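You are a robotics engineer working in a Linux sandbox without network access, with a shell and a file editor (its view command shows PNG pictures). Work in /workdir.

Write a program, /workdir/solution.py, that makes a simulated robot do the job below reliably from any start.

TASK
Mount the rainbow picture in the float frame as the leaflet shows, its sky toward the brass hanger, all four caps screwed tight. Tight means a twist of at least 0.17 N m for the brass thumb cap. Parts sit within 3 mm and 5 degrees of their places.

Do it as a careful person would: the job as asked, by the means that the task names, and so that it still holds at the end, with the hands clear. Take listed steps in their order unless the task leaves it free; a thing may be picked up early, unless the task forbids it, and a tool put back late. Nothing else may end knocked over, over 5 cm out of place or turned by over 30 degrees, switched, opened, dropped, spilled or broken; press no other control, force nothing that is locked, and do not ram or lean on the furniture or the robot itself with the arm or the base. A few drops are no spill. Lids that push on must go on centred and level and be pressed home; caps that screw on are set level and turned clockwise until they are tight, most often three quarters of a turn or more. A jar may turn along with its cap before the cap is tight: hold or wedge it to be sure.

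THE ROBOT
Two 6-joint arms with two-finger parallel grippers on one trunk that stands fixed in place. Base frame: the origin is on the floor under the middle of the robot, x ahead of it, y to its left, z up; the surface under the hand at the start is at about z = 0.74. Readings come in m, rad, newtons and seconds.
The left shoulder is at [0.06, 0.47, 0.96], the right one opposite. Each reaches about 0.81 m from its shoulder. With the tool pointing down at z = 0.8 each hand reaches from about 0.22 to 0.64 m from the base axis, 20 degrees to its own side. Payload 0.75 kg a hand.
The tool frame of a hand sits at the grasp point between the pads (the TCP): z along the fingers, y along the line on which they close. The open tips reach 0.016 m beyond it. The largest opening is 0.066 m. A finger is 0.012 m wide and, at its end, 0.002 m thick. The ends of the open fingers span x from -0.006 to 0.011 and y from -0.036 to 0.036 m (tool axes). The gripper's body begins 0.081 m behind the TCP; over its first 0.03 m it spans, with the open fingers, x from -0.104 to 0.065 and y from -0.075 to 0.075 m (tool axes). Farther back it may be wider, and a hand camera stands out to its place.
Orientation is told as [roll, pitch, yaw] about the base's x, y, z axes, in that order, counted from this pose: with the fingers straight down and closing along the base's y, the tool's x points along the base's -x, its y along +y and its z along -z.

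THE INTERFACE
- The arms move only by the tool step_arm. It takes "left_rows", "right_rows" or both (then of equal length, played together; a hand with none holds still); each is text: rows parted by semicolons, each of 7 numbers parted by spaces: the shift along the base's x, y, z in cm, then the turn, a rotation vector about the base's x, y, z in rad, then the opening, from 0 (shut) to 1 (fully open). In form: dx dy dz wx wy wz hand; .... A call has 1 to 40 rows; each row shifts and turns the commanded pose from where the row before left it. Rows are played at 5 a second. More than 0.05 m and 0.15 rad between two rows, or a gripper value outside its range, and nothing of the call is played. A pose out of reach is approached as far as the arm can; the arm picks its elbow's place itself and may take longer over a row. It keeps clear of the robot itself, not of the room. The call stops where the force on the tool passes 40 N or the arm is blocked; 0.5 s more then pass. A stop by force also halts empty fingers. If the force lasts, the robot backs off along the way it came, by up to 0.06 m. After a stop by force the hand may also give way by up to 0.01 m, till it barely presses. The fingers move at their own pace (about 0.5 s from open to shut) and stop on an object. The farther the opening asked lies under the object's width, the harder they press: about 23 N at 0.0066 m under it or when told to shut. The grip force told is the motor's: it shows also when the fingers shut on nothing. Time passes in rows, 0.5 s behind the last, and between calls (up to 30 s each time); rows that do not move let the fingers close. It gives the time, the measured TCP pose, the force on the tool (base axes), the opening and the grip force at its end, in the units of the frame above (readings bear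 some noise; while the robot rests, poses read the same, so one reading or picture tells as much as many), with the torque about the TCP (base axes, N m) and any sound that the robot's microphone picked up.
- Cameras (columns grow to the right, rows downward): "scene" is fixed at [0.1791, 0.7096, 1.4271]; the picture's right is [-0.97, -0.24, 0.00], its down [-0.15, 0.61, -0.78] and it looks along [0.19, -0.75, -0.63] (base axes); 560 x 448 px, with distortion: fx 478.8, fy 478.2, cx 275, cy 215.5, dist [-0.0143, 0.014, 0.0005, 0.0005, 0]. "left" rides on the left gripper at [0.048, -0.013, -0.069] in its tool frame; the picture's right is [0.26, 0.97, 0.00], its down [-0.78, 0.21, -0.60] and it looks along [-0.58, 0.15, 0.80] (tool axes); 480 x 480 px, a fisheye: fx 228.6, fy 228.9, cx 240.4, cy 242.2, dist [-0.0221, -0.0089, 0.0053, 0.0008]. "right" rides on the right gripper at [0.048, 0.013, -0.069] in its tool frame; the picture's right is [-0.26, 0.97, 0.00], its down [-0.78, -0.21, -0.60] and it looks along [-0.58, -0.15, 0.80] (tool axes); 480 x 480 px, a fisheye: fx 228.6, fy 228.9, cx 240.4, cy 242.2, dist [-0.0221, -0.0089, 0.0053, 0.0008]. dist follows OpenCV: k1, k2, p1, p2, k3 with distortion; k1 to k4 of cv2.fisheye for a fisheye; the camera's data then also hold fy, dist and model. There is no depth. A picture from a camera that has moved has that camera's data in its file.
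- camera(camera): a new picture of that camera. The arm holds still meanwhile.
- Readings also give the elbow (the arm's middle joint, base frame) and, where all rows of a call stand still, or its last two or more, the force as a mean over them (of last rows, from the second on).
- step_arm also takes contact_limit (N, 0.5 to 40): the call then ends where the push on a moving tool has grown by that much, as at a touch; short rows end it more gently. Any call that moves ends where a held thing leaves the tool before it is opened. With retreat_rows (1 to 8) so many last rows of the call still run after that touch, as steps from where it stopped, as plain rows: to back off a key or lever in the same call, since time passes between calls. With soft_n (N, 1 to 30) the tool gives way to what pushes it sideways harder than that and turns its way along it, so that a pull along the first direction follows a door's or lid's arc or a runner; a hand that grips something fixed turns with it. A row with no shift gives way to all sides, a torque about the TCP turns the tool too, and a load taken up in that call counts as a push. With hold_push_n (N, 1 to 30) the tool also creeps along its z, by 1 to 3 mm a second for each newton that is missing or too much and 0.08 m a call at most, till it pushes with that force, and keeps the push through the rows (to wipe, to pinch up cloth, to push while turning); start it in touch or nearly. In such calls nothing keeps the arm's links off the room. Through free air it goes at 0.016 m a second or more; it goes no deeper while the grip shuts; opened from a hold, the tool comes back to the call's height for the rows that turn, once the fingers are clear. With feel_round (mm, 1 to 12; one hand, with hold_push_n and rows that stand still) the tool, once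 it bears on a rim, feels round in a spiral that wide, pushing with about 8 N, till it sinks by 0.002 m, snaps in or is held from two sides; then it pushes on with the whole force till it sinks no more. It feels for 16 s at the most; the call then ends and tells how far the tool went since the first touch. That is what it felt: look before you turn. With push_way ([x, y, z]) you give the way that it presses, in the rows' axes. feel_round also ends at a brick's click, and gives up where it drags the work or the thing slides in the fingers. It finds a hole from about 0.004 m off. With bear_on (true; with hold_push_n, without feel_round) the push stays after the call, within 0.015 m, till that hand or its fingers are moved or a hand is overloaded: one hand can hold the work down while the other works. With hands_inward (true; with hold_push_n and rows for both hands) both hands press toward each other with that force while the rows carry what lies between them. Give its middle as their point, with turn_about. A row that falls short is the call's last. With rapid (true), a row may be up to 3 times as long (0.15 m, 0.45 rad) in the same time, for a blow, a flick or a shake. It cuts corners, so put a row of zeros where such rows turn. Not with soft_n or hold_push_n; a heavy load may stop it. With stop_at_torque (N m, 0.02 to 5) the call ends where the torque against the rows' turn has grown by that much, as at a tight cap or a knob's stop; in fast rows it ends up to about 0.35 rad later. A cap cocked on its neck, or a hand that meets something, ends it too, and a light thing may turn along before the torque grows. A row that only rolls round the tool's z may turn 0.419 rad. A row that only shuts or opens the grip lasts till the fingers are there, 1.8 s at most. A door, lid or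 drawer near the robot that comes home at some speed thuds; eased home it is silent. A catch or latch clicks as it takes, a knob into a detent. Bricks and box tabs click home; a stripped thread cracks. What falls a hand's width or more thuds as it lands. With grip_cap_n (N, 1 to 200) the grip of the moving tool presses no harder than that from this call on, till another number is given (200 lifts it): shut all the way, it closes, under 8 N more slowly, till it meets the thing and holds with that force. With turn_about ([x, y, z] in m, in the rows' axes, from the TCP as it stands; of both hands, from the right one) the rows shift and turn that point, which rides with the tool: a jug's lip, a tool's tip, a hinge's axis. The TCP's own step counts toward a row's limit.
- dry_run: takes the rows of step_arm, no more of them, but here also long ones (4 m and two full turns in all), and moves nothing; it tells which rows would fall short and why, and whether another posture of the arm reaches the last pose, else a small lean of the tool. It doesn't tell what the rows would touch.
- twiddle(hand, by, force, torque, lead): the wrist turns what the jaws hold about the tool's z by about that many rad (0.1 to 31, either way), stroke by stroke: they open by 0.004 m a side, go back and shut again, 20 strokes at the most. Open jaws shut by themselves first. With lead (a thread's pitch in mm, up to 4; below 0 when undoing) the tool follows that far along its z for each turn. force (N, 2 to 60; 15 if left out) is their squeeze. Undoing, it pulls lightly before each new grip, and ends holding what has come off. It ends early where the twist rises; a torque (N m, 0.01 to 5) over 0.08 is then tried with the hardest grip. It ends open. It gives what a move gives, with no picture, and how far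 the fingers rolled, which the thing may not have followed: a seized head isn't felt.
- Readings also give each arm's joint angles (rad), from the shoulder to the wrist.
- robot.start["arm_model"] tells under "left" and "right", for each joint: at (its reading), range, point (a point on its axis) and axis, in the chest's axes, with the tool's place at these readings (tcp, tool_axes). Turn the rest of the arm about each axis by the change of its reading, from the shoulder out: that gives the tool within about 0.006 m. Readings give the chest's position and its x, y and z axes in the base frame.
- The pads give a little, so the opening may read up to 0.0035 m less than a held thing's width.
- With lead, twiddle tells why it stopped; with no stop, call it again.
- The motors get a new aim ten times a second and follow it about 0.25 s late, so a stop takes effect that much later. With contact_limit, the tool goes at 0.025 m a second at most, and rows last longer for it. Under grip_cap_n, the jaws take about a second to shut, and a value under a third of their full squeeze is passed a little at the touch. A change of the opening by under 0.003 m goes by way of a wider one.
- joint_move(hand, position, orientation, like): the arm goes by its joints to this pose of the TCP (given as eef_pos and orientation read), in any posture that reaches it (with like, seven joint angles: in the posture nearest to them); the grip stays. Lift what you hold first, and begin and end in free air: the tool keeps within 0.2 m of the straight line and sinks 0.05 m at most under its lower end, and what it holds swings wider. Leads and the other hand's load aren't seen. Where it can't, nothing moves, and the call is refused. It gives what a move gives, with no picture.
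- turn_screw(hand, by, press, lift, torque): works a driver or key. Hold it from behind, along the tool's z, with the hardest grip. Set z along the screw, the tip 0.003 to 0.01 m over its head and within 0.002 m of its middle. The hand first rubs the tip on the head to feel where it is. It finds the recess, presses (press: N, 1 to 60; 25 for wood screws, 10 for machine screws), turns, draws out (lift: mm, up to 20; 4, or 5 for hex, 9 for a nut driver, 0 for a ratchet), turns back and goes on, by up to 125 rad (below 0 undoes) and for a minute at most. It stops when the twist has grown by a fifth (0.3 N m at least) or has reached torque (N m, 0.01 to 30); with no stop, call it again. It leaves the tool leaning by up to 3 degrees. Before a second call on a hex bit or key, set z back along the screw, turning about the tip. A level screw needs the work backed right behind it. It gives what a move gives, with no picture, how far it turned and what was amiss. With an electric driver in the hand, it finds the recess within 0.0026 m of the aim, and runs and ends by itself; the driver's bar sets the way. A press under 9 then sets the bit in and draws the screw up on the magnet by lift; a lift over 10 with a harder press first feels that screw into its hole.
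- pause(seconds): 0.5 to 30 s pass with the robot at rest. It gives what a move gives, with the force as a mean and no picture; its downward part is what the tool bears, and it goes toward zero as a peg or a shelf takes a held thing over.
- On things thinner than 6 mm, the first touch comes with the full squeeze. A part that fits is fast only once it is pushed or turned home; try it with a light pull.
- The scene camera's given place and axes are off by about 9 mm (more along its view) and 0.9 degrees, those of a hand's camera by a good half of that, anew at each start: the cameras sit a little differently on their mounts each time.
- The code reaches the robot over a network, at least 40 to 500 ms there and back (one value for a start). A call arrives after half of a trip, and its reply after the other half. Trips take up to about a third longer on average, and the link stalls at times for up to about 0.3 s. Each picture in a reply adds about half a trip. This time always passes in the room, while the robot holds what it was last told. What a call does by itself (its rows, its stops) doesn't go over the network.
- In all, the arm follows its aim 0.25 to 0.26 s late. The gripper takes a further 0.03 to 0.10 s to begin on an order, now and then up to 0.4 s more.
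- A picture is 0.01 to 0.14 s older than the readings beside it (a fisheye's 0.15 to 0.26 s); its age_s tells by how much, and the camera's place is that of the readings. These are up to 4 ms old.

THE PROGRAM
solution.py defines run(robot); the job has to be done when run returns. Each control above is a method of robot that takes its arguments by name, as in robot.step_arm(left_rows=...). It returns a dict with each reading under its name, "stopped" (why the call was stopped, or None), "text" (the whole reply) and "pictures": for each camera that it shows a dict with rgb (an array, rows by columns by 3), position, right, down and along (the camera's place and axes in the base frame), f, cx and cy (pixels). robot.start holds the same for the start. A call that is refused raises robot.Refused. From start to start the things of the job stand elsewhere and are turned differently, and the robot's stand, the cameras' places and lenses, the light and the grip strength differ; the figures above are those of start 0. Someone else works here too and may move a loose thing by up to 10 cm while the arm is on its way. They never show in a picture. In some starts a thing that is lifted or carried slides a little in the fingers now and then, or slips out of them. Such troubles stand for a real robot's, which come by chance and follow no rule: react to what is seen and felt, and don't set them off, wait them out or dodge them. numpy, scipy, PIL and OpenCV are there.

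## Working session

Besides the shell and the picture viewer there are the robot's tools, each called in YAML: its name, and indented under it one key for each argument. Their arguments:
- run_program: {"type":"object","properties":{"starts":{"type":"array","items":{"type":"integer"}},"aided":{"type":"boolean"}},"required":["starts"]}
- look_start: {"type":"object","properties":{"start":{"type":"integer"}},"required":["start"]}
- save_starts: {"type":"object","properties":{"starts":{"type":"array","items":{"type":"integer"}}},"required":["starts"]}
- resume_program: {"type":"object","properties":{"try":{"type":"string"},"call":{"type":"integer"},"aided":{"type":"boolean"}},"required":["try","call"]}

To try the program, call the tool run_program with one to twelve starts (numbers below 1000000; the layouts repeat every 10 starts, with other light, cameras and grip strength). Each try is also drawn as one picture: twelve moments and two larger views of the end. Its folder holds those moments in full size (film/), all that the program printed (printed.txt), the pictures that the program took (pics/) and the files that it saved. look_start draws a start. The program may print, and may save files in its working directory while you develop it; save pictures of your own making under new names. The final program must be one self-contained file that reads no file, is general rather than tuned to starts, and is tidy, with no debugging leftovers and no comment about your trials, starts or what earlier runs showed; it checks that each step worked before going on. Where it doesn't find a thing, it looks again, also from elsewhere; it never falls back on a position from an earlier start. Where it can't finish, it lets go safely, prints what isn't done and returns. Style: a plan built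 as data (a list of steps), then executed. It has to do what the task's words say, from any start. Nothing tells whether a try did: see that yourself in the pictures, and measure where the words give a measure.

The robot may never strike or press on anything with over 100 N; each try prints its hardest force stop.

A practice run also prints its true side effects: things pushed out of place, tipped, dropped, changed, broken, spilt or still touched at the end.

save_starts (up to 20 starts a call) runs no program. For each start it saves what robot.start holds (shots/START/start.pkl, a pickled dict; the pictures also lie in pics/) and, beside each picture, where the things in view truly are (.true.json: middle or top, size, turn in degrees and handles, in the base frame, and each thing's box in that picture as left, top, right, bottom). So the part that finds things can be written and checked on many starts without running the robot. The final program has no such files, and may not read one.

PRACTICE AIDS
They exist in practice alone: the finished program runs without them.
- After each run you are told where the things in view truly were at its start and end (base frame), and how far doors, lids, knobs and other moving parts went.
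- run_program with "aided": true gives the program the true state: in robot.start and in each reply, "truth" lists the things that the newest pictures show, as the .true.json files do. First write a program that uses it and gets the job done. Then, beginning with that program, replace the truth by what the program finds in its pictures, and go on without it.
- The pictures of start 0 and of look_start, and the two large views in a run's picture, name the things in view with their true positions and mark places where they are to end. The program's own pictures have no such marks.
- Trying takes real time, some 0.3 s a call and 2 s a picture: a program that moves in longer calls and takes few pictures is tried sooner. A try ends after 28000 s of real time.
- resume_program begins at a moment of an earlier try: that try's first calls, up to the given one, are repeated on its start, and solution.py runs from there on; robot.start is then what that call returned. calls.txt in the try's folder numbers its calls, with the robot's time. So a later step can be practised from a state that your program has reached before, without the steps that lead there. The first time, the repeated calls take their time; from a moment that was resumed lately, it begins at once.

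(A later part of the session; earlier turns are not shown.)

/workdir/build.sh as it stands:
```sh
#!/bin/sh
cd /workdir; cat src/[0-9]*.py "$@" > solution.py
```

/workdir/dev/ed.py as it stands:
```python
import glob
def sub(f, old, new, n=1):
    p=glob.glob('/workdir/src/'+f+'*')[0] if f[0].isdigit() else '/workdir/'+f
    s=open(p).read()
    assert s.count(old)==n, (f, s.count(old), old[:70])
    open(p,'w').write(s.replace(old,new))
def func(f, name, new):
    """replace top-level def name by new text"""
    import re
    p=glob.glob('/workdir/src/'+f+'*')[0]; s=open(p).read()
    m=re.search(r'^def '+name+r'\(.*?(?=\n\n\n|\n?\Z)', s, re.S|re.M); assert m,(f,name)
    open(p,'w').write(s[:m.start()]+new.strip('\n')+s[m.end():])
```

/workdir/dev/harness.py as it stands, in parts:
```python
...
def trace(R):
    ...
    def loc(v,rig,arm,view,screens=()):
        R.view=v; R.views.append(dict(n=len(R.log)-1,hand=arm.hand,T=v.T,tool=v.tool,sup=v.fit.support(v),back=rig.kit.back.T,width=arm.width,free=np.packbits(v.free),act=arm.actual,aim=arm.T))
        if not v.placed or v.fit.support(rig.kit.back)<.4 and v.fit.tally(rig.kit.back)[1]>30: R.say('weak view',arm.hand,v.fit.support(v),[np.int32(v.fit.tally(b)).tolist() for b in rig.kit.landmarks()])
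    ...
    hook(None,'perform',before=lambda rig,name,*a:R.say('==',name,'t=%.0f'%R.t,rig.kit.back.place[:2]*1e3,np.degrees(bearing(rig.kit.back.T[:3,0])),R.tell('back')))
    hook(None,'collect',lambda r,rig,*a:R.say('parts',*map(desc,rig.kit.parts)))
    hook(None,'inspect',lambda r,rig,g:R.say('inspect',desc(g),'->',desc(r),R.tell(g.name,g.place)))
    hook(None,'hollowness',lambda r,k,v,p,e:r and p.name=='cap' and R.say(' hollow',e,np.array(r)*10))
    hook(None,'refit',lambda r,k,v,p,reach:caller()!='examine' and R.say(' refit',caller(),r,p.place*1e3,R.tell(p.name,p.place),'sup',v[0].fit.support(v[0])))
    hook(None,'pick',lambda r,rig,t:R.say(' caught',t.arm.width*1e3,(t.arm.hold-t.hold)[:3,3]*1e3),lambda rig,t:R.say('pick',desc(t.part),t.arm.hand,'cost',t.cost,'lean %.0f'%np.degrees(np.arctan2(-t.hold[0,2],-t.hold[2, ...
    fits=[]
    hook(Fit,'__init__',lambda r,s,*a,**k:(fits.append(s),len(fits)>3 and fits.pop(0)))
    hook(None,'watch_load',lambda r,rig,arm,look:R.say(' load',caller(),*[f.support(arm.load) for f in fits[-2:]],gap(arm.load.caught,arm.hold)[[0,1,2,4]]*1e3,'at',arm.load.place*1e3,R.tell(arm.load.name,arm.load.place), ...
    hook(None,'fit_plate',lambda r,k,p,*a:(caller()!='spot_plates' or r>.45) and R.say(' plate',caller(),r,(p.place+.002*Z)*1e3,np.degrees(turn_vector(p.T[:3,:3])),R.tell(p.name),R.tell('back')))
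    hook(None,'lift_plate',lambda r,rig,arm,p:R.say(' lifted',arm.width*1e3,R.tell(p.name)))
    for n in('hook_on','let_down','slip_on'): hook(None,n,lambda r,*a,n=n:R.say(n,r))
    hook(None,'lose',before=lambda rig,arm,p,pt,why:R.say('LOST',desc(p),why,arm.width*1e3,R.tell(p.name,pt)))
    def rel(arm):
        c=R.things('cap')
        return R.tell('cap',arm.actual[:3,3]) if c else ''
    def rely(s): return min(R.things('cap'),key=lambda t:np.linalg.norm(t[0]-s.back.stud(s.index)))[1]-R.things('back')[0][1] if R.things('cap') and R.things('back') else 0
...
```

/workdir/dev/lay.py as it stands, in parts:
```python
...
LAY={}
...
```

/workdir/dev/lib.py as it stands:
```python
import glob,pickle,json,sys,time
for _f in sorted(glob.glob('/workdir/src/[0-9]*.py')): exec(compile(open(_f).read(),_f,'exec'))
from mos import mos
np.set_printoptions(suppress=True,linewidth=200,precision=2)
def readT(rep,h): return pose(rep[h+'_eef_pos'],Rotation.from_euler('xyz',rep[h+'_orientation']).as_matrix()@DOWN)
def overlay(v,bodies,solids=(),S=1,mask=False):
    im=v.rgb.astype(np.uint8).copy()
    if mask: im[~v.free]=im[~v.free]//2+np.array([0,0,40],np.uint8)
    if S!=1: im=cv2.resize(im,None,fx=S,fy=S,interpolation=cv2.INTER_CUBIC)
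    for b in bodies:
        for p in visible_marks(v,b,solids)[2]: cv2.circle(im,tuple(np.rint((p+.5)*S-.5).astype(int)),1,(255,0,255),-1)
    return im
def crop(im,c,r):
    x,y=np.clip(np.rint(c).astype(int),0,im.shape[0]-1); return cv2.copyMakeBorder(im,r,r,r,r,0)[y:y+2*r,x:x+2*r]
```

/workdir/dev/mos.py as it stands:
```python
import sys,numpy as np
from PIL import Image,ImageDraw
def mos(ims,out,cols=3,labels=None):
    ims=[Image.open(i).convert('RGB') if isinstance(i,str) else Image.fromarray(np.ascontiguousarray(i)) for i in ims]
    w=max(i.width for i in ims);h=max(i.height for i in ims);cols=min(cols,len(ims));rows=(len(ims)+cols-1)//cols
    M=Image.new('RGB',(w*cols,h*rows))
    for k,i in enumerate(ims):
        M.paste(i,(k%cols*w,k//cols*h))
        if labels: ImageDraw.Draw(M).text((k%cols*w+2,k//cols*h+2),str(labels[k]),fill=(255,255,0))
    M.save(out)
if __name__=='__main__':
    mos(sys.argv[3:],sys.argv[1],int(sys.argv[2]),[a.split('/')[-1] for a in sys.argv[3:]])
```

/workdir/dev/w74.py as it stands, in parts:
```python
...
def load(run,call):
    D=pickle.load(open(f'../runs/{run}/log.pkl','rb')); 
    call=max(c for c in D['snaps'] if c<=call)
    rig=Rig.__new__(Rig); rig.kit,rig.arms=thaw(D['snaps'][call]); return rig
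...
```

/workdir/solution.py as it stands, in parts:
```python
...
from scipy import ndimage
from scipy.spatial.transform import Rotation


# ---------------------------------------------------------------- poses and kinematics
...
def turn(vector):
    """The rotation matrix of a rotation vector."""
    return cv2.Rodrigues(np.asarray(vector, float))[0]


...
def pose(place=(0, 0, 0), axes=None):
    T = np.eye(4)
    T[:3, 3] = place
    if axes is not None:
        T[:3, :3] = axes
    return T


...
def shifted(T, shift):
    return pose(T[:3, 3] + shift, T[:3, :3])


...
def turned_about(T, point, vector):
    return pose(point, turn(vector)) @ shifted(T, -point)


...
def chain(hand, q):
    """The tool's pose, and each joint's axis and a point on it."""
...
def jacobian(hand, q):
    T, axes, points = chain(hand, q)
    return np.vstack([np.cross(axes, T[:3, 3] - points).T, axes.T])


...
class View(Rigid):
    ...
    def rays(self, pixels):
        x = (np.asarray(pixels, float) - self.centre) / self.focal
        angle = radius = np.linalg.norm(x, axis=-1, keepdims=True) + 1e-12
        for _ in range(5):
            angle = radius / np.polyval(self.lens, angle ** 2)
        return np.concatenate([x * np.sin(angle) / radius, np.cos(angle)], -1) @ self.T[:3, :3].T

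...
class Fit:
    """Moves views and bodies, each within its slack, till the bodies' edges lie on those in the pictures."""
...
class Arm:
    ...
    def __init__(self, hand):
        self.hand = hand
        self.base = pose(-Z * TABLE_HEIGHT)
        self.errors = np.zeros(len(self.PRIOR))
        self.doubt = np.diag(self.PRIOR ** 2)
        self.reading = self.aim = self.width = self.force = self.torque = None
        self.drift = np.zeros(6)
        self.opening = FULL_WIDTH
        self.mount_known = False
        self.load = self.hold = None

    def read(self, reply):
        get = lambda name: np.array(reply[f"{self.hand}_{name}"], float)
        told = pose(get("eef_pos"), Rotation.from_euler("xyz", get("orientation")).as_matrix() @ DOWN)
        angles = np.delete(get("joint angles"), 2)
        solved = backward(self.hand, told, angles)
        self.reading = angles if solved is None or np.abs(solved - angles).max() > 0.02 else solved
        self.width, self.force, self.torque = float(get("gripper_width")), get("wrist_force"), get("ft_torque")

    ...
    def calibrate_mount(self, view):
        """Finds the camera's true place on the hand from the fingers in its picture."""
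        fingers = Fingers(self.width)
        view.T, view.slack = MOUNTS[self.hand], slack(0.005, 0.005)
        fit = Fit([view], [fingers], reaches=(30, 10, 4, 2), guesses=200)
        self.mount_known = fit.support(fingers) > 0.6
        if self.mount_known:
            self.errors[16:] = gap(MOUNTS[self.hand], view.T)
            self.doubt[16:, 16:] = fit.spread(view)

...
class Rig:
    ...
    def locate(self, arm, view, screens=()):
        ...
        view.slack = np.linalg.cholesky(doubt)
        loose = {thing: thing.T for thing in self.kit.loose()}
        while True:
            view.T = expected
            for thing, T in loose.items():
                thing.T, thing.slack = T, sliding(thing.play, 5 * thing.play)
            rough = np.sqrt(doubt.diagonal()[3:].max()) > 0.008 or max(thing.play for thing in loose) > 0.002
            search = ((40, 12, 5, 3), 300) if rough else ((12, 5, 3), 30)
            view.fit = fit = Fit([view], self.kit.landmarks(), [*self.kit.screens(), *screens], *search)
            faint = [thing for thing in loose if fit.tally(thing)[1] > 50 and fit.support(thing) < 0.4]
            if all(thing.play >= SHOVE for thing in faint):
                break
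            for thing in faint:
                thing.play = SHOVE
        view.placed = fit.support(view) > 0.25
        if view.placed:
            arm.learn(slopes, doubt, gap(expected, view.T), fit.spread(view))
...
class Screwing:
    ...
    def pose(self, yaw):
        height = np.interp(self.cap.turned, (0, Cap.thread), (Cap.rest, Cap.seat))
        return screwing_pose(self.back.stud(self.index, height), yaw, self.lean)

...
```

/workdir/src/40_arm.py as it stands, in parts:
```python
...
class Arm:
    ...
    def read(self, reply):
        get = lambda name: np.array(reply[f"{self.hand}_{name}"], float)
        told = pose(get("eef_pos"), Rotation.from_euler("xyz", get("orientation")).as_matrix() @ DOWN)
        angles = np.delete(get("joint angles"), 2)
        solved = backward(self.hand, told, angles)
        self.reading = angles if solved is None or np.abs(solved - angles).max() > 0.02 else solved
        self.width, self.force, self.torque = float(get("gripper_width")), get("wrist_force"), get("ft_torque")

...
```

```bash
cd /workdir && for d in runs/01[1-5]_start*; do grep -h " lop" $d/out.txt | awk '{printf "%s ", $3}'; echo -n "| "; done; echo; cat src/10_geom.py src/20_fit.py
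```

```text
0.93 -0.66 | 0.91 -0.64 | 0.87 -0.69 | 0.95 -0.59 | 0.82 -0.64 | 0.89 -0.71 | 0.96 -0.67 | 1.01 -0.65 | 0.80 -0.69 | 0.98 -0.67 | | | 0.93 -0.63 | 0.92 -0.66 | 0.96 -0.67 | 0.86 -0.64 | 0.93 -0.65 | 0.90 -0.67 | 0.88 -0.68 | 0.92 -0.68 | 0.83 -0.69 | 0.96 -0.63 | 0.89 -0.65 | 0.80 -0.73 | 

# ---------------------------------------------------------------- poses and kinematics

X, Y, Z = np.eye(3)
HANDS = ("left", "right")
SIDE = {"left": -1.0, "right": 1.0}
DOWN, UPEND = np.diag([-1.0, 1.0, -1.0]), np.diag([-1.0, 1.0, -1.0, 1.0])
UPPER_ARM, ARM_BEND, FOREARM, HAND_LENGTH = 0.30585, 0.19595, 0.3, 0.1998


def turn(vector):
    """The rotation matrix of a rotation vector."""
    return cv2.Rodrigues(np.asarray(vector, float))[0]


def turn_vector(matrix):
    return Rotation.from_matrix(matrix).as_rotvec()


def unit(v):
    return v / (np.linalg.norm(v, axis=-1, keepdims=True) + 1e-12)


def wrap(angle):
    return (angle + np.pi) % (2 * np.pi) - np.pi


def heading(angle):
    return np.array([np.cos(angle), np.sin(angle), 0.0])


def bearing(v):
    return np.arctan2(v[1], v[0])


def pose(place=(0, 0, 0), axes=None):
    T = np.eye(4)
    T[:3, 3] = place
    if axes is not None:
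        T[:3, :3] = axes
    return T


def inverse(T):
    return pose(-T[:3, :3].T @ T[:3, 3], T[:3, :3].T)


def carry(T, points):
    return np.asarray(points, float) @ T[:3, :3].T + T[:3, 3]


def shifted(T, shift):
    return pose(T[:3, 3] + shift, T[:3, :3])


def nudged(T, step):
    """T shifted by step[:3] and turned about its own origin by step[3:]."""
    return pose(T[:3, 3] + step[:3], turn(step[3:]) @ T[:3, :3])


def turned_about(T, point, vector):
    return pose(point, turn(vector)) @ shifted(T, -point)


def gap(A, B):
    """The step that nudges A into B."""
    return np.r_[B[:3, 3] - A[:3, 3], turn_vector(B[:3, :3] @ A[:3, :3].T)]


def shoulder(hand):
    return np.array([0.06, -0.47 * SIDE[hand], 0.96])


def chain(hand, q):
    """The tool's pose, and each joint's axis and a point on it."""
    s, root = SIDE[hand], shoulder(hand)
    waist = turn(Z * s * q[0])
    elbow = root + waist @ turn(Y * (q[1] + ARM_BEND))[:, 2] * UPPER_ARM
    fore = waist @ turn(Y * (q[1] + q[2]))
    wrist = elbow + fore[:, 2] * FOREARM
    rolled = fore @ turn(Z * s * q[3])
    tool = rolled @ turn(Y * q[4]) @ turn(Z * s * q[5])
    axes = np.array([s * Z, waist[:, 1], waist[:, 1], s * fore[:, 2], rolled[:, 1], s * tool[:, 2]])
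    points = np.array([root, root, elbow, wrist, wrist, wrist])
    return pose(wrist + tool[:, 2] * HAND_LENGTH, tool), axes, points


def forward(hand, q):
    return chain(hand, q)[0]


def jacobian(hand, q):
    T, axes, points = chain(hand, q)
    return np.vstack([np.cross(axes, T[:3, 3] - points).T, axes.T])


def backward(hand, T, near=None):
    """The joint angles for a tool pose (of the two wrist postures the one next to near), or None."""
    s = SIDE[hand]
    w = T[:3, 3] - T[:3, 2] * HAND_LENGTH - shoulder(hand)
    cosine = (w @ w - UPPER_ARM ** 2 - FOREARM ** 2) / (2 * UPPER_ARM * FOREARM)
    if cosine > 1.01:
        return None
    bend, swing = np.arccos(np.clip(cosine, -1, 1)), bearing(w)
    lean = np.arctan2(np.hypot(w[0], w[1]), w[2])
    lean -= np.arctan2(FOREARM * np.sin(bend), UPPER_ARM + FOREARM * np.cos(bend))
    M = (turn(Z * swing) @ turn(Y * (lean + bend))).T @ T[:3, :3]
    q = np.array([s * swing, lean - ARM_BEND, bend + ARM_BEND, s * np.arctan2(M[1, 2], M[0, 2]),
                  np.arccos(np.clip(M[2, 2], -1, 1)), s * np.arctan2(M[2, 1], -M[2, 0])])
    if near is not None:
        flipped = np.r_[q[:3], wrap(q[3] + np.pi), -q[4], wrap(q[5] + np.pi)]
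        if np.abs(flipped - near).sum() < np.abs(q - near).sum():
            return flipped
    return q


# ---------------------------------------------------------------- pictures and edge fitting

STEP, RIDGE, ANY = range(3)
WARM, BLUE, LIGHT, DARK = (1.0, 0.0, -1.0), (0.0, -1.0, 1.0), (0.3, 0.5, 0.2), (-0.3, -0.5, -0.2)
WHITE, NO_BLUE, GEMS, GREEN = (0.0, 0.0, 1.0), (0.0, 0.0, -1.0), (-0.8, -0.2, 0.0), (-2.5, 2.0, 0.3)
IMAGE_RADIUS = 236


class Rigid:
    """Something with a pose T. The columns of slack are the ways it may be off, one sigma each."""

    def __init__(self, T):
        self.T = T
        self.slack = np.zeros((6, 0))

    @property
    def place(self):
        return self.T[:3, 3]

    def local(self, points):
        return carry(inverse(self.T), points)


def slack(shift=(0, 0, 0), spin=(0, 0, 0)):
    sigmas = np.r_[np.broadcast_to(shift, 3), np.broadcast_to(spin, 3)].astype(float)
    return np.diag(sigmas)[:, sigmas > 0]


def grain(rgb, floor):
    """The way that the colour changes at each pixel: twice its angle, as a complex number of size 0 to 1."""
    down, right = np.gradient(cv2.GaussianBlur(np.log(rgb + 12), (0, 0), 0.7), axis=(0, 1))
    squares = ((right + 1j * down) ** 2).sum(2)
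    return squares / (np.abs(squares) + floor ** 2)


class View(Rigid):
    """One fisheye picture and the pose of the camera that took it."""

    def __init__(self, picture):
        u, _, vt = np.linalg.svd(np.column_stack([picture[k] for k in ("right", "down", "along")]))
        super().__init__(pose(picture["position"], u @ vt))
        self.rgb = np.asarray(picture["rgb"], np.float32)
        self.focal = np.array([picture["f"], picture["fy"]])
        self.centre = np.array([picture["cx"], picture["cy"]])
        self.lens = np.r_[np.array(picture["dist"])[3::-1], 1.0]
        rows, columns = np.indices(self.rgb.shape[:2])
        height, width = rows.shape
        inside = np.hypot(columns - width / 2, rows - height / 2) < IMAGE_RADIUS
        self.free = inside & (np.minimum(rows, columns) > 3) & (rows < height - 4) & (columns < width - 4)

    def project(self, points):
        c = self.local(points)
        r = np.hypot(c[..., 0], c[..., 1]) + 1e-12
        angle = np.minimum(np.arctan2(r, c[..., 2]), 1.9)
        return c[..., :2] * (angle * np.polyval(self.lens, angle ** 2) / r)[..., None] * self.focal + self.centre

    def rays(self, pixels):
        x = (np.asarray(pixels, float) - self.centre) / self.focal
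        angle = radius = np.linalg.norm(x, axis=-1, keepdims=True) + 1e-12
        for _ in range(5):
            angle = radius / np.polyval(self.lens, angle ** 2)
        return np.concatenate([x * np.sin(angle) / radius, np.cos(angle)], -1) @ self.T[:3, :3].T

    def colours(self, pixels):
        """The colours at an array of pixels (rows by columns by 2)."""
        return cv2.remap(self.rgb, pixels.astype(np.float32), None, cv2.INTER_LINEAR)

    def grain(self):
        return grain(self.rgb, 0.03)

    def shows(self, pixels):
        at = np.clip(np.rint(pixels), 0, np.array(self.free.shape[::-1]) - 1).astype(int)
        return self.free[at[..., 1], at[..., 0]]

    def cover(self, corners, margin):
        """Marks what the convex solid with these corners hides."""
        share = np.linspace(0, 1, 5)[:, None, None, None]
        points = (corners[:, None] * share + corners[None] * (1 - share)).reshape(-1, 3)
        points = points[unit(points - self.place) @ self.T[:3, 2] > 0]
        if len(points) < 3:
            return
        outline = cv2.convexHull(np.rint(self.project(points)).astype(np.int32))
        mask = np.zeros(self.free.shape, np.uint8)
        cv2.fillConvexPoly(mask, outline, 1)
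        cv2.polylines(mask, [outline], True, 1, 2 * margin)
        self.free = self.free & (mask == 0)


def marks(points, along, outward, tint=LIGHT, kind=STEP, weight=1.0):
    """Edge samples, one a row. Inside a STEP edge, or on a RIDGE, the colour has more of the tint."""
    count = len(points)
    columns = [np.broadcast_to(c, (count, 3)) for c in (points, along, outward, tint)]
    return np.hstack(columns + [np.full((count, 1), kind), np.full((count, 1), weight)])


def line_marks(a, b, outward, spacing, **style):
    a, b = np.asarray(a, float), np.asarray(b, float)
    count = max(2, int(np.linalg.norm(b - a) / spacing))
    return marks(a + (b - a) * ((np.arange(count) + 0.5) / count)[:, None], unit(b - a), outward, **style)


def ring_marks(centre, radius, count, **style):
    angles = np.arange(count) * 2 * np.pi / count
    outward = np.column_stack([np.cos(angles), np.sin(angles), np.zeros(count)])
    return marks(np.asarray(centre) + radius * outward, np.cross(Z, outward), outward, **style)


def carry_marks(T, rows):
    return np.hstack([carry(T, rows[:, :3]), rows[:, 3:6] @ T[:3, :3].T, rows[:, 6:9] @ T[:3, :3].T, rows[:, 9:]])


def find_edges(view, pixels, normals, tints, kinds, reach):
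    """For each sample, the offsets (pixels) and strengths (0 to 1) of the three best edges across it."""
    steps = np.arange(-reach - 4, reach + 4.01, 0.5)
    raw = view.colours(pixels[:, None] + normals[:, None] * steps[:, None])
    answers = []
    for colours in (np.log(raw + 12.0), raw):
        slope = ndimage.gaussian_filter1d(colours, 1.7, axis=1, order=1)
        crest = ndimage.gaussian_filter1d(colours, 3.2, axis=1, order=2)
        answers.append(np.choose(kinds[:, None], [-6.0 * np.einsum("nsc,nc->ns", slope, tints),
                                                  -24.0 * np.einsum("nsc,nc->ns", crest, tints),
                                                  3.0 * np.linalg.norm(slope, axis=2)]))
    contrast, answer = answers
    before, here, after = answer[:, :-2], answer[:, 1:-1], answer[:, 2:]
    peaks = (here > before) & (here >= after) & (here > 0) & (np.abs(steps[1:-1]) <= reach)
    strength = np.where(peaks, np.maximum(contrast[:, 1:-1], 0), 0)
    offsets = steps[1:-1] + 0.25 * (before - after) / np.minimum(before - 2 * here + after, -1e-6)
    best = np.argsort(-strength, axis=1)[:, :3]
    strength, offsets = np.take_along_axis(strength, best, 1), np.take_along_axis(offsets, best, 1)
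    strength = strength ** 2 / (strength ** 2 + 0.12 ** 2) * np.sqrt(strength / (strength[:, :1] + 1e-9))
    return np.where(strength > 0, offsets, 0), strength


def visible_marks(view, body, solids):
    """The body's edge samples that this view can show, with their places, pixels and pixel normals."""
    rows = body.marks(carry(inverse(body.T), view.place))
    points = carry(body.T, rows[:, :3])
    pixels = view.project(points)
    keep = view.shows(pixels)
    for solid in solids:
        if solid is not body:
            keep &= ~solid.hides(view.place, points)
    rows, points, pixels = rows[keep], points[keep], pixels[keep]
    along, outward = (view.project(points + 1e-4 * rows[:, k:k + 3] @ body.T[:3, :3].T) - pixels for k in (3, 6))
    normals = unit(along[:, ::-1] * (1, -1))
    normals *= np.where((normals * outward).sum(1) < 0, -1, 1)[:, None]
    return rows, points, pixels, normals


class Fit:
    """Moves views and bodies, each within its slack, till the bodies' edges lie on those in the pictures."""

    def __init__(self, views, bodies, solids=(), reaches=(10, 5, 3), guesses=0):
        self.views, self.bodies, self.solids = views, bodies, solids
        movers = [m for m in (*views, *bodies) if m.slack.shape[1]]
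        ends = np.cumsum([0] + [m.slack.shape[1] for m in movers])
        self.span = {m: slice(a, b) for m, a, b in zip(movers, ends, ends[1:])}
        self.state = np.zeros(ends[-1])
        self.information = np.eye(ends[-1])
        self.counts = {}
        origins = [m.T for m in movers]
        for reach in reaches:
            if not self.measure(reach):
                break
            self.solve(reach, guesses if reach == reaches[0] else 0)
            for mover, origin in zip(movers, origins):
                mover.T = nudged(origin, mover.slack @ self.state[self.span[mover]])

    def measure(self, reach):
        blocks, self.owners = [], []
        for view, body in itertools.product(self.views, self.bodies):
            rows, points, pixels, normals = visible_marks(view, body, self.solids)
            if not len(rows):
                continue
            pull = np.stack([((view.project(points + 1e-5 * e) - pixels) * normals).sum(1) for e in (X, Y, Z)], 1) * 1e5
            slopes = np.zeros((len(rows), len(self.state)))
            for mover, sign in ((body, 1), (view, -1)):
                if mover in self.span:
                    slopes[:, self.span[mover]] = sign * np.hstack([pull, np.cross(points - mover.place, pull)]) @ mover.slack
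            found = find_edges(view, pixels, normals, rows[:, 9:12], rows[:, 12].astype(int), reach)
            blocks.append((slopes, *found, rows[:, 13]))
            self.owners.append((view, body, len(rows)))
        if blocks:
            self.slopes, self.offsets, self.strengths, self.weights = map(np.concatenate, zip(*blocks))
        return bool(blocks)

    def match(self, step, blur):
        misses = self.offsets - (self.slopes @ step)[:, None]
        return self.strengths * np.exp(-0.5 * (misses / blur) ** 2)

    def merit(self, step, blur):
        agreement = np.log1p(self.match(step, blur).sum(1) / 0.15)
        return 0.25 * self.weights @ agreement - 0.5 * np.sum((self.state + step) ** 2)

    def settle(self, step, blurs):
        for blur in blurs:
            match = self.match(step, blur)
            shares = match / (match.sum(1, keepdims=True) + 0.15) * (0.25 * self.weights / blur ** 2)[:, None]
            information = self.slopes.T @ (self.slopes * shares.sum(1)[:, None]) + np.eye(len(step))
            step = np.linalg.solve(information, self.slopes.T @ (shares * self.offsets).sum(1) - self.state)
        return self.merit(step, blurs[-1]), step, information

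    def solve(self, reach, guesses):
        blurs = np.geomspace(reach / 2.5, max(0.6, reach / 9), 9)
        tries = [self.settle(np.zeros(len(self.state)), blurs)]
        if guesses:
            steps = np.random.default_rng(0).normal(size=(guesses, len(self.state)))
            steps = sorted(steps, key=lambda step: -self.merit(step, blurs[4]))[:max(3, guesses // 25)]
            tries += [self.settle(step, blurs[3:]) for step in steps]
        self.score, step, self.information = max(tries, key=lambda t: t[0])
        agreement = self.match(step, 1.0).max(1)
        self.state = self.state + step
        pieces = np.split(agreement, np.cumsum([count for *_, count in self.owners])[:-1])
        self.counts = {(view, body): (piece.sum(), count) for (view, body, count), piece in zip(self.owners, pieces)}

    def tally(self, thing):
        """How many edge samples of this body or view were found, and how many were looked for."""
        return np.sum([(0, 0)] + [count for pair, count in self.counts.items() if thing in pair], axis=0)

    def support(self, thing):
        found, sought = self.tally(thing)
        return found / (sought + 3)

    def spread(self, mover):
        """The covariance of the mover's pose after the fit."""
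        span = self.span[mover]
        return mover.slack @ np.linalg.inv(self.information)[span, span] @ mover.slack.T
```

```bash
cd /workdir && cat > dev/unused.py <<'EOF'
import ast,glob,collections,re
src=''.join(open(f).read() for f in sorted(glob.glob('/workdir/src/[0-9]*.py')))
t=ast.parse(src)
loads=collections.Counter(); stores=collections.Counter()
for n in ast.walk(t):
    if isinstance(n,ast.Name): (loads if isinstance(n.ctx,ast.Load) else stores)[n.id]+=1
    elif isinstance(n,ast.Attribute): (loads if isinstance(n.ctx,ast.Load) else stores)['.'+n.attr]+=1
    elif isinstance(n,(ast.FunctionDef,ast.ClassDef)): stores[n.name]+=1
print([k for k in stores if not loads[k] and not loads['.'+k.lstrip('.')]])
for f in ast.walk(t):
    if isinstance(f,ast.FunctionDef):
        L={n.id for n in ast.walk(f) if isinstance(n,ast.Name) and isinstance(n.ctx,ast.Load)}
        S={n.id for n in ast.walk(f) if isinstance(n,ast.Name) and not isinstance(n.ctx,ast.Load)}|{a.arg for a in f.args.args}
        u=S-L-{'_','self'}
        if u: print(f.name,u)
for c in ast.walk(t):
    if isinstance(c,ast.ClassDef):
        print([c.name+'.'+m.name for m in c.body if isinstance(m,ast.FunctionDef) and not loads['.'+m.name] and not m.name.startswith('__')] or '',end='')
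print(); print(collections.Counter(min(len(l)//5*5,140) for l in src.split('\n') if len(l)>115))
EOF
python dev/unused.py; python -m pyflakes --version
```

```text
['turned_about', 'jacobian', 'rays', '_', '.force', '.score', '.fit']
hides {'eye'}
bore {'end'}
marks {'eye'}
['View.rays']
Counter({120: 12, 115: 10, 125: 5, 130: 2, 135: 1})
python3.13: No module named pyflakes
```

```bash
cd /workdir/dev && cat > p3.py <<'EOF'
from ed import *
sub('10','''def turned_about(T, point, vector):
    return pose(point, turn(vector)) @ shifted(T, -point)


''','')
sub('10','''def jacobian(hand, q):
    T, axes, points = chain(hand, q)
    return np.vstack([np.cross(axes, T[:3, 3] - points).T, axes.T])


''','')
sub('20','''    def rays(self, pixels):
        x = (np.asarray(pixels, float) - self.centre) / self.focal
        angle = radius = np.linalg.norm(x, axis=-1, keepdims=True) + 1e-12
        for _ in range(5):
            angle = radius / np.polyval(self.lens, angle ** 2)
        return np.concatenate([x * np.sin(angle) / radius, np.cos(angle)], -1) @ self.T[:3, :3].T

''','')
sub('20','self.score, step, self.information','_, step, self.information')
sub('40','self.width = self.force = self.torque = None','self.width = self.torque = None')
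sub('40','self.width, self.force, self.torque = float(get("gripper_width")), get("wrist_force"), get("ft_torque")','self.width, self.torque = float(get("gripper_width")), get("ft_torque")')
sub('50','view.fit = fit = Fit(','fit = Fit(')
sub('00','import Rotation\n\n','import Rotation\n')
sub('dev/harness.py',"        R.view=v; R.views","        v.fit=fits[-1]; R.view=v; R.views")
sub('dev/harness.py',",'F',arm.force))","))")
EOF
python p3.py; cd ..; ./build.sh; awk 'length>120 {print FILENAME": "$0}' src/*.py; head -20 solution.py
```

```text
src/20_fit.py:                     slopes[:, self.span[mover]] = sign * np.hstack([pull, np.cross(points - mover.place, pull)]) @ mover.slack
src/30_things.py:         return np.min([points[..., 2], *(thing.distance(points) for thing in self.obstacles() if thing not in but)], axis=0)
src/30_things.py:     return np.maximum(0, np.max([beyond - 0.035 - 0.45 * z, np.minimum(beside - 0.025, 0.085 - z), beside - 0.17], axis=0))
src/40_arm.py:         return [carry(self.actual, solid) for solid in finger_solids(self.width) + boxes] + [np.vstack([elbow + cube, wrist + cube])]
src/60_find.py:     spot_plates(rig.kit, [rig.locate(arm, rig.frame_view(arm, rig.robot.start["pictures"][arm.hand])) for arm in rig.arms])
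src/62_parts.py:         peaks = (score == ndimage.maximum_filter(score, 19)) & (score > 0.25) & ndimage.maximum_filter(floors == floor, 13)
src/62_parts.py:     return np.log(8 + np.vstack([view.colours(view.project(points[None]))[0][open_to(kit, view, points)] for view in views]))
src/62_parts.py:     facing = [view for view in views if unit(view.place - part.place) @ part.axis * end > 0.35 and open_to(kit, view, points).all()]
src/62_parts.py:             part = guess if guess.shown > 0.64 and isinstance(guess, Spacer) and not guess.lying else inspect(rig, guess)
src/70_small.py:         poses = [pose(part.place, turn(Z * (bearing(part.axis) + skew))) @ on_its_side(part) @ spin for spin in SPINS[::18]]
src/70_small.py:         lifts, skews, quarters = (0.0, 0.002)[:1 + thorough], (0.0, -0.35, 0.35, -0.2, 0.2)[:3 + 2 * thorough], (0, 1, -1)
src/70_small.py:     room = np.min([thing.distance(spots + Z * 0.015) for thing in kit.obstacles() if thing not in (part, kit.board)], axis=0)
src/70_small.py:     ways = [way for way in ways if strain(rig, arm, shifted(T, way * HOVER), clear_opening(part), [part]) < transfer.cost + 1]
src/75_plates.py:     rig.kit.reserved = [Back(slid), *(kind(shifted(slid, Z * height)) for height in np.arange(BACK_TOP, kind.stack, 0.008))]
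src/75_plates.py:     rig.move(arm, *(fork(arm, plate.laid, *stage, CARRY_TILT, PLATE_THICK, PINCH_DEPTH)[0] for stage in ((0.02, 0.06), (0.03, 0.095))))
src/75_plates.py:         rig.move(arm, shifted(arm.T, Z * 0.04), fork(arm, plate.laid, 0.02, 0.08, CARRY_TILT, PLATE_THICK, PINCH_DEPTH)[0])
src/75_plates.py:     rig.play({arm: paced(arm, straight(arm, [shifted(arm.T, Z * 0.08 - Y * SIDE[arm.hand] * 0.01)]), SLOW) for arm in rig.arms})
"""Mounts the rainbow picture in the float frame: picture, four spacers, pane, four caps.

The arms' readings are too rough for 1 mm fits, so every hand picture is placed by the edges of
the board and the frame, and every part is steered by what the pictures show.
"""
import collections
import contextlib
import functools
import itertools

import cv2
import numpy as np
from scipy import ndimage
from scipy.spatial.transform import Rotation

# ---------------------------------------------------------------- poses and kinematics

X, Y, Z = np.eye(3)
HANDS = ("left", "right")
SIDE = {"left": -1.0, "right": 1.0}
```

```bash
cd /workdir && grep -h "plate mount_plate" runs/01[1-5]_start*/out.txt | awk '{printf "%s ", $4}'; echo; grep -c "!!" runs/01[1-5]_start*/out.txt | grep -v ":0"; grep -B4 -A7 "!!" runs/015_start*/out.txt | cut -c5-220 | head -60; grep -h "!!" runs/01[0-4]_start*/out.txt | cut -c1-200 | head
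```

```text
0.83 0.83 0.82 0.80 0.83 0.82 0.81 0.80 0.79 0.82 0.81 0.80 0.78 0.83 0.83 0.82 0.84 0.83 0.82 0.78 0.81 0.80 0.84 0.81 0.83 0.81 0.82 0.83 0.82 0.81 0.83 0.84 0.82 0.82 0.83 0.79 0.82 0.82 0.82 0.82 0.83 
runs/011_start50/out.txt:8
runs/011_start51/out.txt:8
runs/011_start52/out.txt:8
runs/011_start54/out.txt:47
runs/011_start55/out.txt:8
runs/011_start56/out.txt:6
runs/011_start57/out.txt:19
runs/011_start59/out.txt:9
runs/015_start60/out.txt:1
runs/015_start62/out.txt:1
/015_start60/out.txt-635  weak view right 0.27 [[7, 18], [8, 38]]
/015_start60/out.txt-635   refit pick 0.64 [232.8 -305.9 7.5] T(233 -304 8 y-149 t0) sup 0.27
/015_start60/out.txt-637  weak view right 0.29 [[9, 18], [9, 41]]
/015_start60/out.txt-638   caught 23.30 [-2.1 0.0 2.2]
/015_start60/out.txt:639  !! step_arm stopped in row 8 (right hand): the held thing left the tool; the commanded pose is now the measured one {'stopped in row 8 (right hand)': 'the held thing left the tool; the comma
/015_start60/out.txt-639  TROUBLE the right arm was held up on its way
/015_start60/out.txt-639  LOST cap(233 -306 8)0.68 slipped out of the hand 0.30 T(57 -81 56 y114 t0)
/015_start60/out.txt-646  parts
/015_start60/out.txt-679   hollow 1 [-0.8 -0.7]
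/015_start60/out.txt-679  inspect capL100(191 -477 12)0.67 -> capL171(191 -478 12)0.72 T(191 -478 12 y-107 t85)
/015_start60/out.txt-679  parts capL171(191 -478 12)0.72
/015_start60/out.txt-679  TROUBLE a cap slipped out of the hand

/015_start62/out.txt-557   refit pick 0.69 [137.6 -206.1 16.5] T(138 -206 16 y-19 t0) sup 0.72
/015_start62/out.txt-559   refit pick 0.64 [137.8 -206.2 16.5] T(138 -206 16 y-19 t0) sup 0.63
/015_start62/out.txt-561   refit pick 0.69 [137.9 -206.2 16.5] T(138 -206 16 y-19 t0) sup 0.63
/015_start62/out.txt-562   caught 22.80 [0.8 -0.0 1.3]
/015_start62/out.txt:563  !! step_arm stopped in row 10 (right hand): the held thing left the tool; the commanded pose is now the measured one {'stopped in row 10 (right hand)': 'the held thing left the tool; the com
/015_start62/out.txt-563  TROUBLE the right arm was held up on its way
/015_start62/out.txt-563  LOST cap(138 -206 16)0.75 slipped out of the hand 0.00 T(50 -92 56 y-10 t0)
/015_start62/out.txt-576   hollow 1 [0.0 -0.7 -0.5]
/015_start62/out.txt-576  inspect cap(52 -135 16)0.77 -> cap(52 -136 16)0.79 T(52 -135 16 y-36 t0)
/015_start62/out.txt-576  parts cap(24 -435 8)0.75 cap(52 -136 16)0.79
/015_start62/out.txt-576  TROUBLE a cap slipped out of the hand
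/015_start62/out.txt-577  pick cap(52 -136 16)0.79 right cost 0.00 lean -0
347  !! step_arm None {'right hand out of reach, approached as far as the arm can': 'row 33 (row 33: joint 2 at its end (1 is at the shoulder); short by 0.008 m and 0.0 rad)'}
309  !! step_arm stopped in row 9 (left hand): the held thing left the tool; the commanded pose is now the measured one {'stopped in row 9 (left hand)': 'the held thing left the tool; the commanded po
469  !! step_arm stopped in row 5 (left hand): the torque grew by the amount asked; the commanded pose is now the measured one {'stopped in row 5 (left hand)': 'the torque grew by the amount asked; th
591  !! step_arm stopped in row 18 (right hand): the held thing left the tool; the commanded pose is now the measured one {'stopped in row 18 (right hand)': 'the held thing left the tool; the commande
600  !! step_arm stopped in row 13 (right hand): the torque grew by the amount asked; the commanded pose is now the measured one {'stopped in row 13 (right hand)': 'the torque grew by the amount asked
674  !! step_arm stopped in row 16 (left hand): the torque grew by the amount asked; the commanded pose is now the measured one {'stopped in row 16 (left hand)': 'the torque grew by the amount asked; 
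682  !! step_arm stopped in row 3 (left hand): the torque grew by the amount asked; the commanded pose is now the measured one {'stopped in row 3 (left hand)': 'the torque grew by the amount asked; th
748  !! step_arm stopped in row 24 (right hand): the torque grew by the amount asked; the commanded pose is now the measured one {'stopped in row 24 (right hand)': 'the torque grew by the amount asked
756  !! step_arm stopped in row 23 (right hand): the held thing left the tool; the commanded pose is now the measured one {'stopped in row 23 (right hand)': 'the held thing left the tool; the commande
352  !! step_arm stopped in row 7 (right hand): the torque grew by the amount asked; the commanded pose is now the measured one {'stopped in row 7 (right hand)': 'the torque grew by the amount asked; 
```

```bash
cd /workdir && grep -B1 -A3 "left the tool" runs/0*_start*/out.txt | grep -A4 -E "caught|lifted| load " | cut -c6-170; ls runs | tr '\n' ' '; cat > dev/slp.py <<'EOF'
from lib import *
for f in sorted(glob.glob('../runs/01*_start*/log.pkl')):
    D=pickle.load(open(f,'rb'))
    if not isinstance(D,dict) or 'log' not in D: continue
    L=D['log']
    for i,(n,k,r) in enumerate(L):
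        if r.get('stopped') and 'left the tool' in r['stopped'] and 'stop_at_torque' not in k:
            h='left' if 'left hand' in r['stopped'] else 'right'; p=[x for x in L[:i] if h+'_eef_pos' in x[2]][-1][2]
            print(f[8:19],i,r['stopped'][:20],len(k[h+'_rows'].split(';')),'dt %.1f'%(r['time']-p['time']),(np.array(p[h+'_eef_pos'])-D['O'])*1e3,(np.array(r[h+'_eef_pos'])-D['O'])*1e3,[ (a,b) for a,b in r.items() if 'sound' in a or 'heard' in a])
EOF
cd dev; python slp.py
```

```text
011_start50/out.txt-308   caught 22.80 [0.8 0.0 -0.3]
011_start50/out.txt:309  !! step_arm stopped in row 9 (left hand): the held thing left the tool; the commanded pose is now the measured one {'stopped in row 9 (left 
011_start50/out.txt-309  TROUBLE the left arm was held up on its way
011_start50/out.txt-310  LOST cap(-135 58 16)0.75 slipped out of the hand 0.00 T(-133 104 16 y-160 t180)
011_start50/out.txt-317  parts cap(113 -159 16)0.77 cap(105 -294 16)0.75 cap(234 -304 8)0.71

011_start59/out.txt-243   caught 22.60 [-0.8 0.0 0.8]
011_start59/out.txt:244  !! step_arm stopped in row 12 (left hand): the held thing left the tool; the commanded pose is now the measured one {'stopped in row 12 (lef
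011_start59/out.txt-244  TROUBLE the left arm was held up on its way
011_start59/out.txt-245  LOST cap(-141 -12 16)0.74 slipped out of the hand 0.10 T(-128 -82 16 y-129 t0)
011_start59/out.txt-259   hollow 1 [-0.6 -0.3 -0.5]

015_start60/out.txt-638   caught 23.30 [-2.1 0.0 2.2]
015_start60/out.txt:639  !! step_arm stopped in row 8 (right hand): the held thing left the tool; the commanded pose is now the measured one {'stopped in row 8 (righ
015_start60/out.txt-639  TROUBLE the right arm was held up on its way
015_start60/out.txt-639  LOST cap(233 -306 8)0.68 slipped out of the hand 0.30 T(57 -81 56 y114 t0)
015_start60/out.txt-646  parts

015_start62/out.txt-562   caught 22.80 [0.8 -0.0 1.3]
015_start62/out.txt:563  !! step_arm stopped in row 10 (right hand): the held thing left the tool; the commanded pose is now the measured one {'stopped in row 10 (ri
015_start62/out.txt-563  TROUBLE the right arm was held up on its way
015_start62/out.txt-563  LOST cap(138 -206 16)0.75 slipped out of the hand 0.00 T(50 -92 56 y-10 t0)
015_start62/out.txt-576   hollow 1 [0.0 -0.7 -0.5]
002_start1 003_start0 004_start0 004_start1 005_start0 005_start5 005_start9 006_start0 007_start0 007_start10 007_start21 008_start0 008_start3 008_start6 009_start30 009_start31 009_start32 009_start33 009_start34 009_start35 009_start36 009_start37 009_start38 009_start9 010_start40 010_start42 010_start44 010_start47 011_start50 011_start51 011_start52 011_start53 011_start54 011_start55 011_start56 011_start57 011_start58 011_start59 012_start57 014_start56 015_start60 015_start61 015_start62 015_start63 015_start64 015_start65 015_start66 015_start67 015_start68 015_start69 015_start74 015_start78 011_start50 309 stopped in row 9 (le 17 dt 2.3 [-136.    49.1   29. ] [-77.9  47.4 104.3] []
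011_start59 244 stopped in row 12 (l 14 dt 3.2 [-137.2  -10.2   27.3] [ 20.9  59.2 110.9] []
015_start60 639 stopped in row 8 (ri 31 dt 2.1 [ 230.6 -302.    24.9] [ 200.2 -259.3  117.6] []
015_start62 563 stopped in row 10 (r 15 dt 2.5 [ 138.5 -204.2   29.2] [ 75.1 -57.5 102. ] []
```

```bash
cd /workdir/dev && cat lay.py | head -20; python -c "
from lay import *
for k,(O,t) in LAY.items(): print(k,O.round(3),len(t),t[0] if isinstance(t,list) else list(t)[:2])
" | tail -10 | cut -c1-200; cat oracle.py
```

```text
from lib import *
LAY={}
for s in range(10):
    T={}
    for ss in (s,s+10):
      for f in glob.glob(f'../shots/{ss}/pics/*.true.json'):
        for t in json.load(open(f))['things']:
            if not any(k[0]==t['name'] and np.abs(np.subtract(k[1],t['centre'])).max()<.004 for k in T): T[t['name'],tuple(t['centre'])]=t
    O=np.array([k[1] for k in T if 'board' in k[0]][0])*(1,1,0)+(.01,0,.74)
    LAY[s]=(O,[(t['name'],np.array(t['centre'])-O,t.get('yaw'),t.get('tilt'),t.get('size')) for t in T.values()])
    if __name__=='__main__':
        print(s,O[:2]*1e3)
        for n in ('spacer','cap','leaflet','basket'):
            print('   ',n,[(*(c[:2]*1e3).round().astype(int).tolist(),*([y,ti] if ti or n in('leaflet','basket') else [])) for nm,c,y,ti,_ in LAY[s][1] if n in nm])
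        print('   ',{nm for nm,*_ in LAY[s][1]}-{'silver spacer','brass thumb cap','float frame leaflet','frame project board','walnut frame back','clear acrylic pane','rainbow gem panel'})
0 [ 0.41 -0.06  0.74] 13 ('rainbow gem panel', array([-0.07,  0.27,  0.04]), -90.0, 0, [0.2, 0.15, 0.005])
1 [ 0.46 -0.1   0.74] 12 ('rainbow gem panel', array([-0.07,  0.27,  0.04]), -90.0, 0, [0.2, 0.15, 0.005])
2 [ 0.41 -0.06  0.74] 14 ('rainbow gem panel', array([-0.07,  0.27,  0.04]), -90.0, 0, [0.2, 0.15, 0.005])
3 [ 0.46 -0.15  0.74] 12 ('rainbow gem panel', array([-0.07,  0.27,  0.04]), -90.0, 0, [0.2, 0.15, 0.005])
4 [ 0.51 -0.1   0.74] 12 ('rainbow gem panel', array([-0.07,  0.27,  0.04]), -90.0, 0, [0.2, 0.15, 0.005])
5 [ 0.46 -0.06  0.74] 13 ('rainbow gem panel', array([-0.07,  0.27,  0.04]), -90.0, 0, [0.2, 0.15, 0.005])
6 [ 0.41 -0.06  0.74] 14 ('rainbow gem panel', array([-0.07,  0.27,  0.04]), -90.0, 0, [0.2, 0.15, 0.005])
7 [ 0.41 -0.06  0.74] 13 ('rainbow gem panel', array([-0.07,  0.27,  0.04]), -90.0, 0, [0.2, 0.15, 0.005])
8 [ 0.51 -0.06  0.74] 13 ('rainbow gem panel', array([-0.07,  0.27,  0.04]), -90.0, 0, [0.2, 0.15, 0.005])
9 [ 0.41 -0.06  0.74] 14 ('rainbow gem panel', array([-0.07,  0.27,  0.04]), -90.0, 0, [0.2, 0.15, 0.005])
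# dry run of the whole plan with perception replaced by an oracle
from fake import *
import lib
G=lib.__dict__
from lay import LAY
def go(n):
    O,things=LAY[n]; bot=FakeBot(n)
    def ff(rig):
        for a in rig.arms: a.base=pose(-O); a.mount_known=True
        for k,p in zip((Panel,Pane),REST_PLACES): q=k(pose(p)); rig.kit.known[k]=q; rig.kit.plates.append(q)
        print(' survey views',len(survey(rig)),len(survey(rig)))
        for nm,c,y,ti,_ in things:
            k=Spacer if 'spacer' in nm else Cap if 'cap' in nm else None
            if k:
                c=c.copy(); c[2]=rig.kit.floor(c)+(k.radius if ti>45 else k.height/2); rig.kit.parts.append(k(pose(c,turn(Z*np.radians(y+90*FLIP))@turn(Y*np.pi/2) if ti>45 else None)))
    def loc(s,arm,v,screens=()): v.placed=True; v.tool=v.T@inverse(arm.mount()); return v
    def pk(rig,t):
        f=lambda T:(np.degrees(np.arccos(-(T@inverse(t.hold))[2,2].round(6))).round().item(),round(float(t.arm.room(T@inverse(t.hold))),2))
        print('  ',t.part.name,np.int32(t.part.place[:2]*1e3),'L'*int(t.part.lying),t.arm.hand,'cost %.2f'%t.cost,'lean %.0f'%np.degrees(np.arctan2(-t.hold[0,2],-t.hold[2,2])),f(t.start),f(t.goal),np.int32(t.goal[:3,3]*1e3),way_out(rig,t)); pick0(rig,t)
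    def fp(kit,plate,views,guesses,doubt): plate.T=guesses[0]; return 1
    def wl(rig,arm,look): arm.load.T=look(arm).tool@arm.hold
    Rig.locate=loc; G.update(lopsidedness=lambda*a:0,refit=lambda*a:1,holding=lambda*a:True,gripping=lambda*a:True,pick=pk,fit_plate=fp,watch_load=wl)
    PLAN[0]=('ff',ff); t=time.time(); print('layout',n); run(bot); print(' sim',round(bot.r['time']),'cpu',round(time.time()-t),flush=True)
pick0=pick; FLIP=1
for n in sys.argv[1:]:
    FLIP=-1 if n[0]=='-' else 1; go(abs(int(n)))
```

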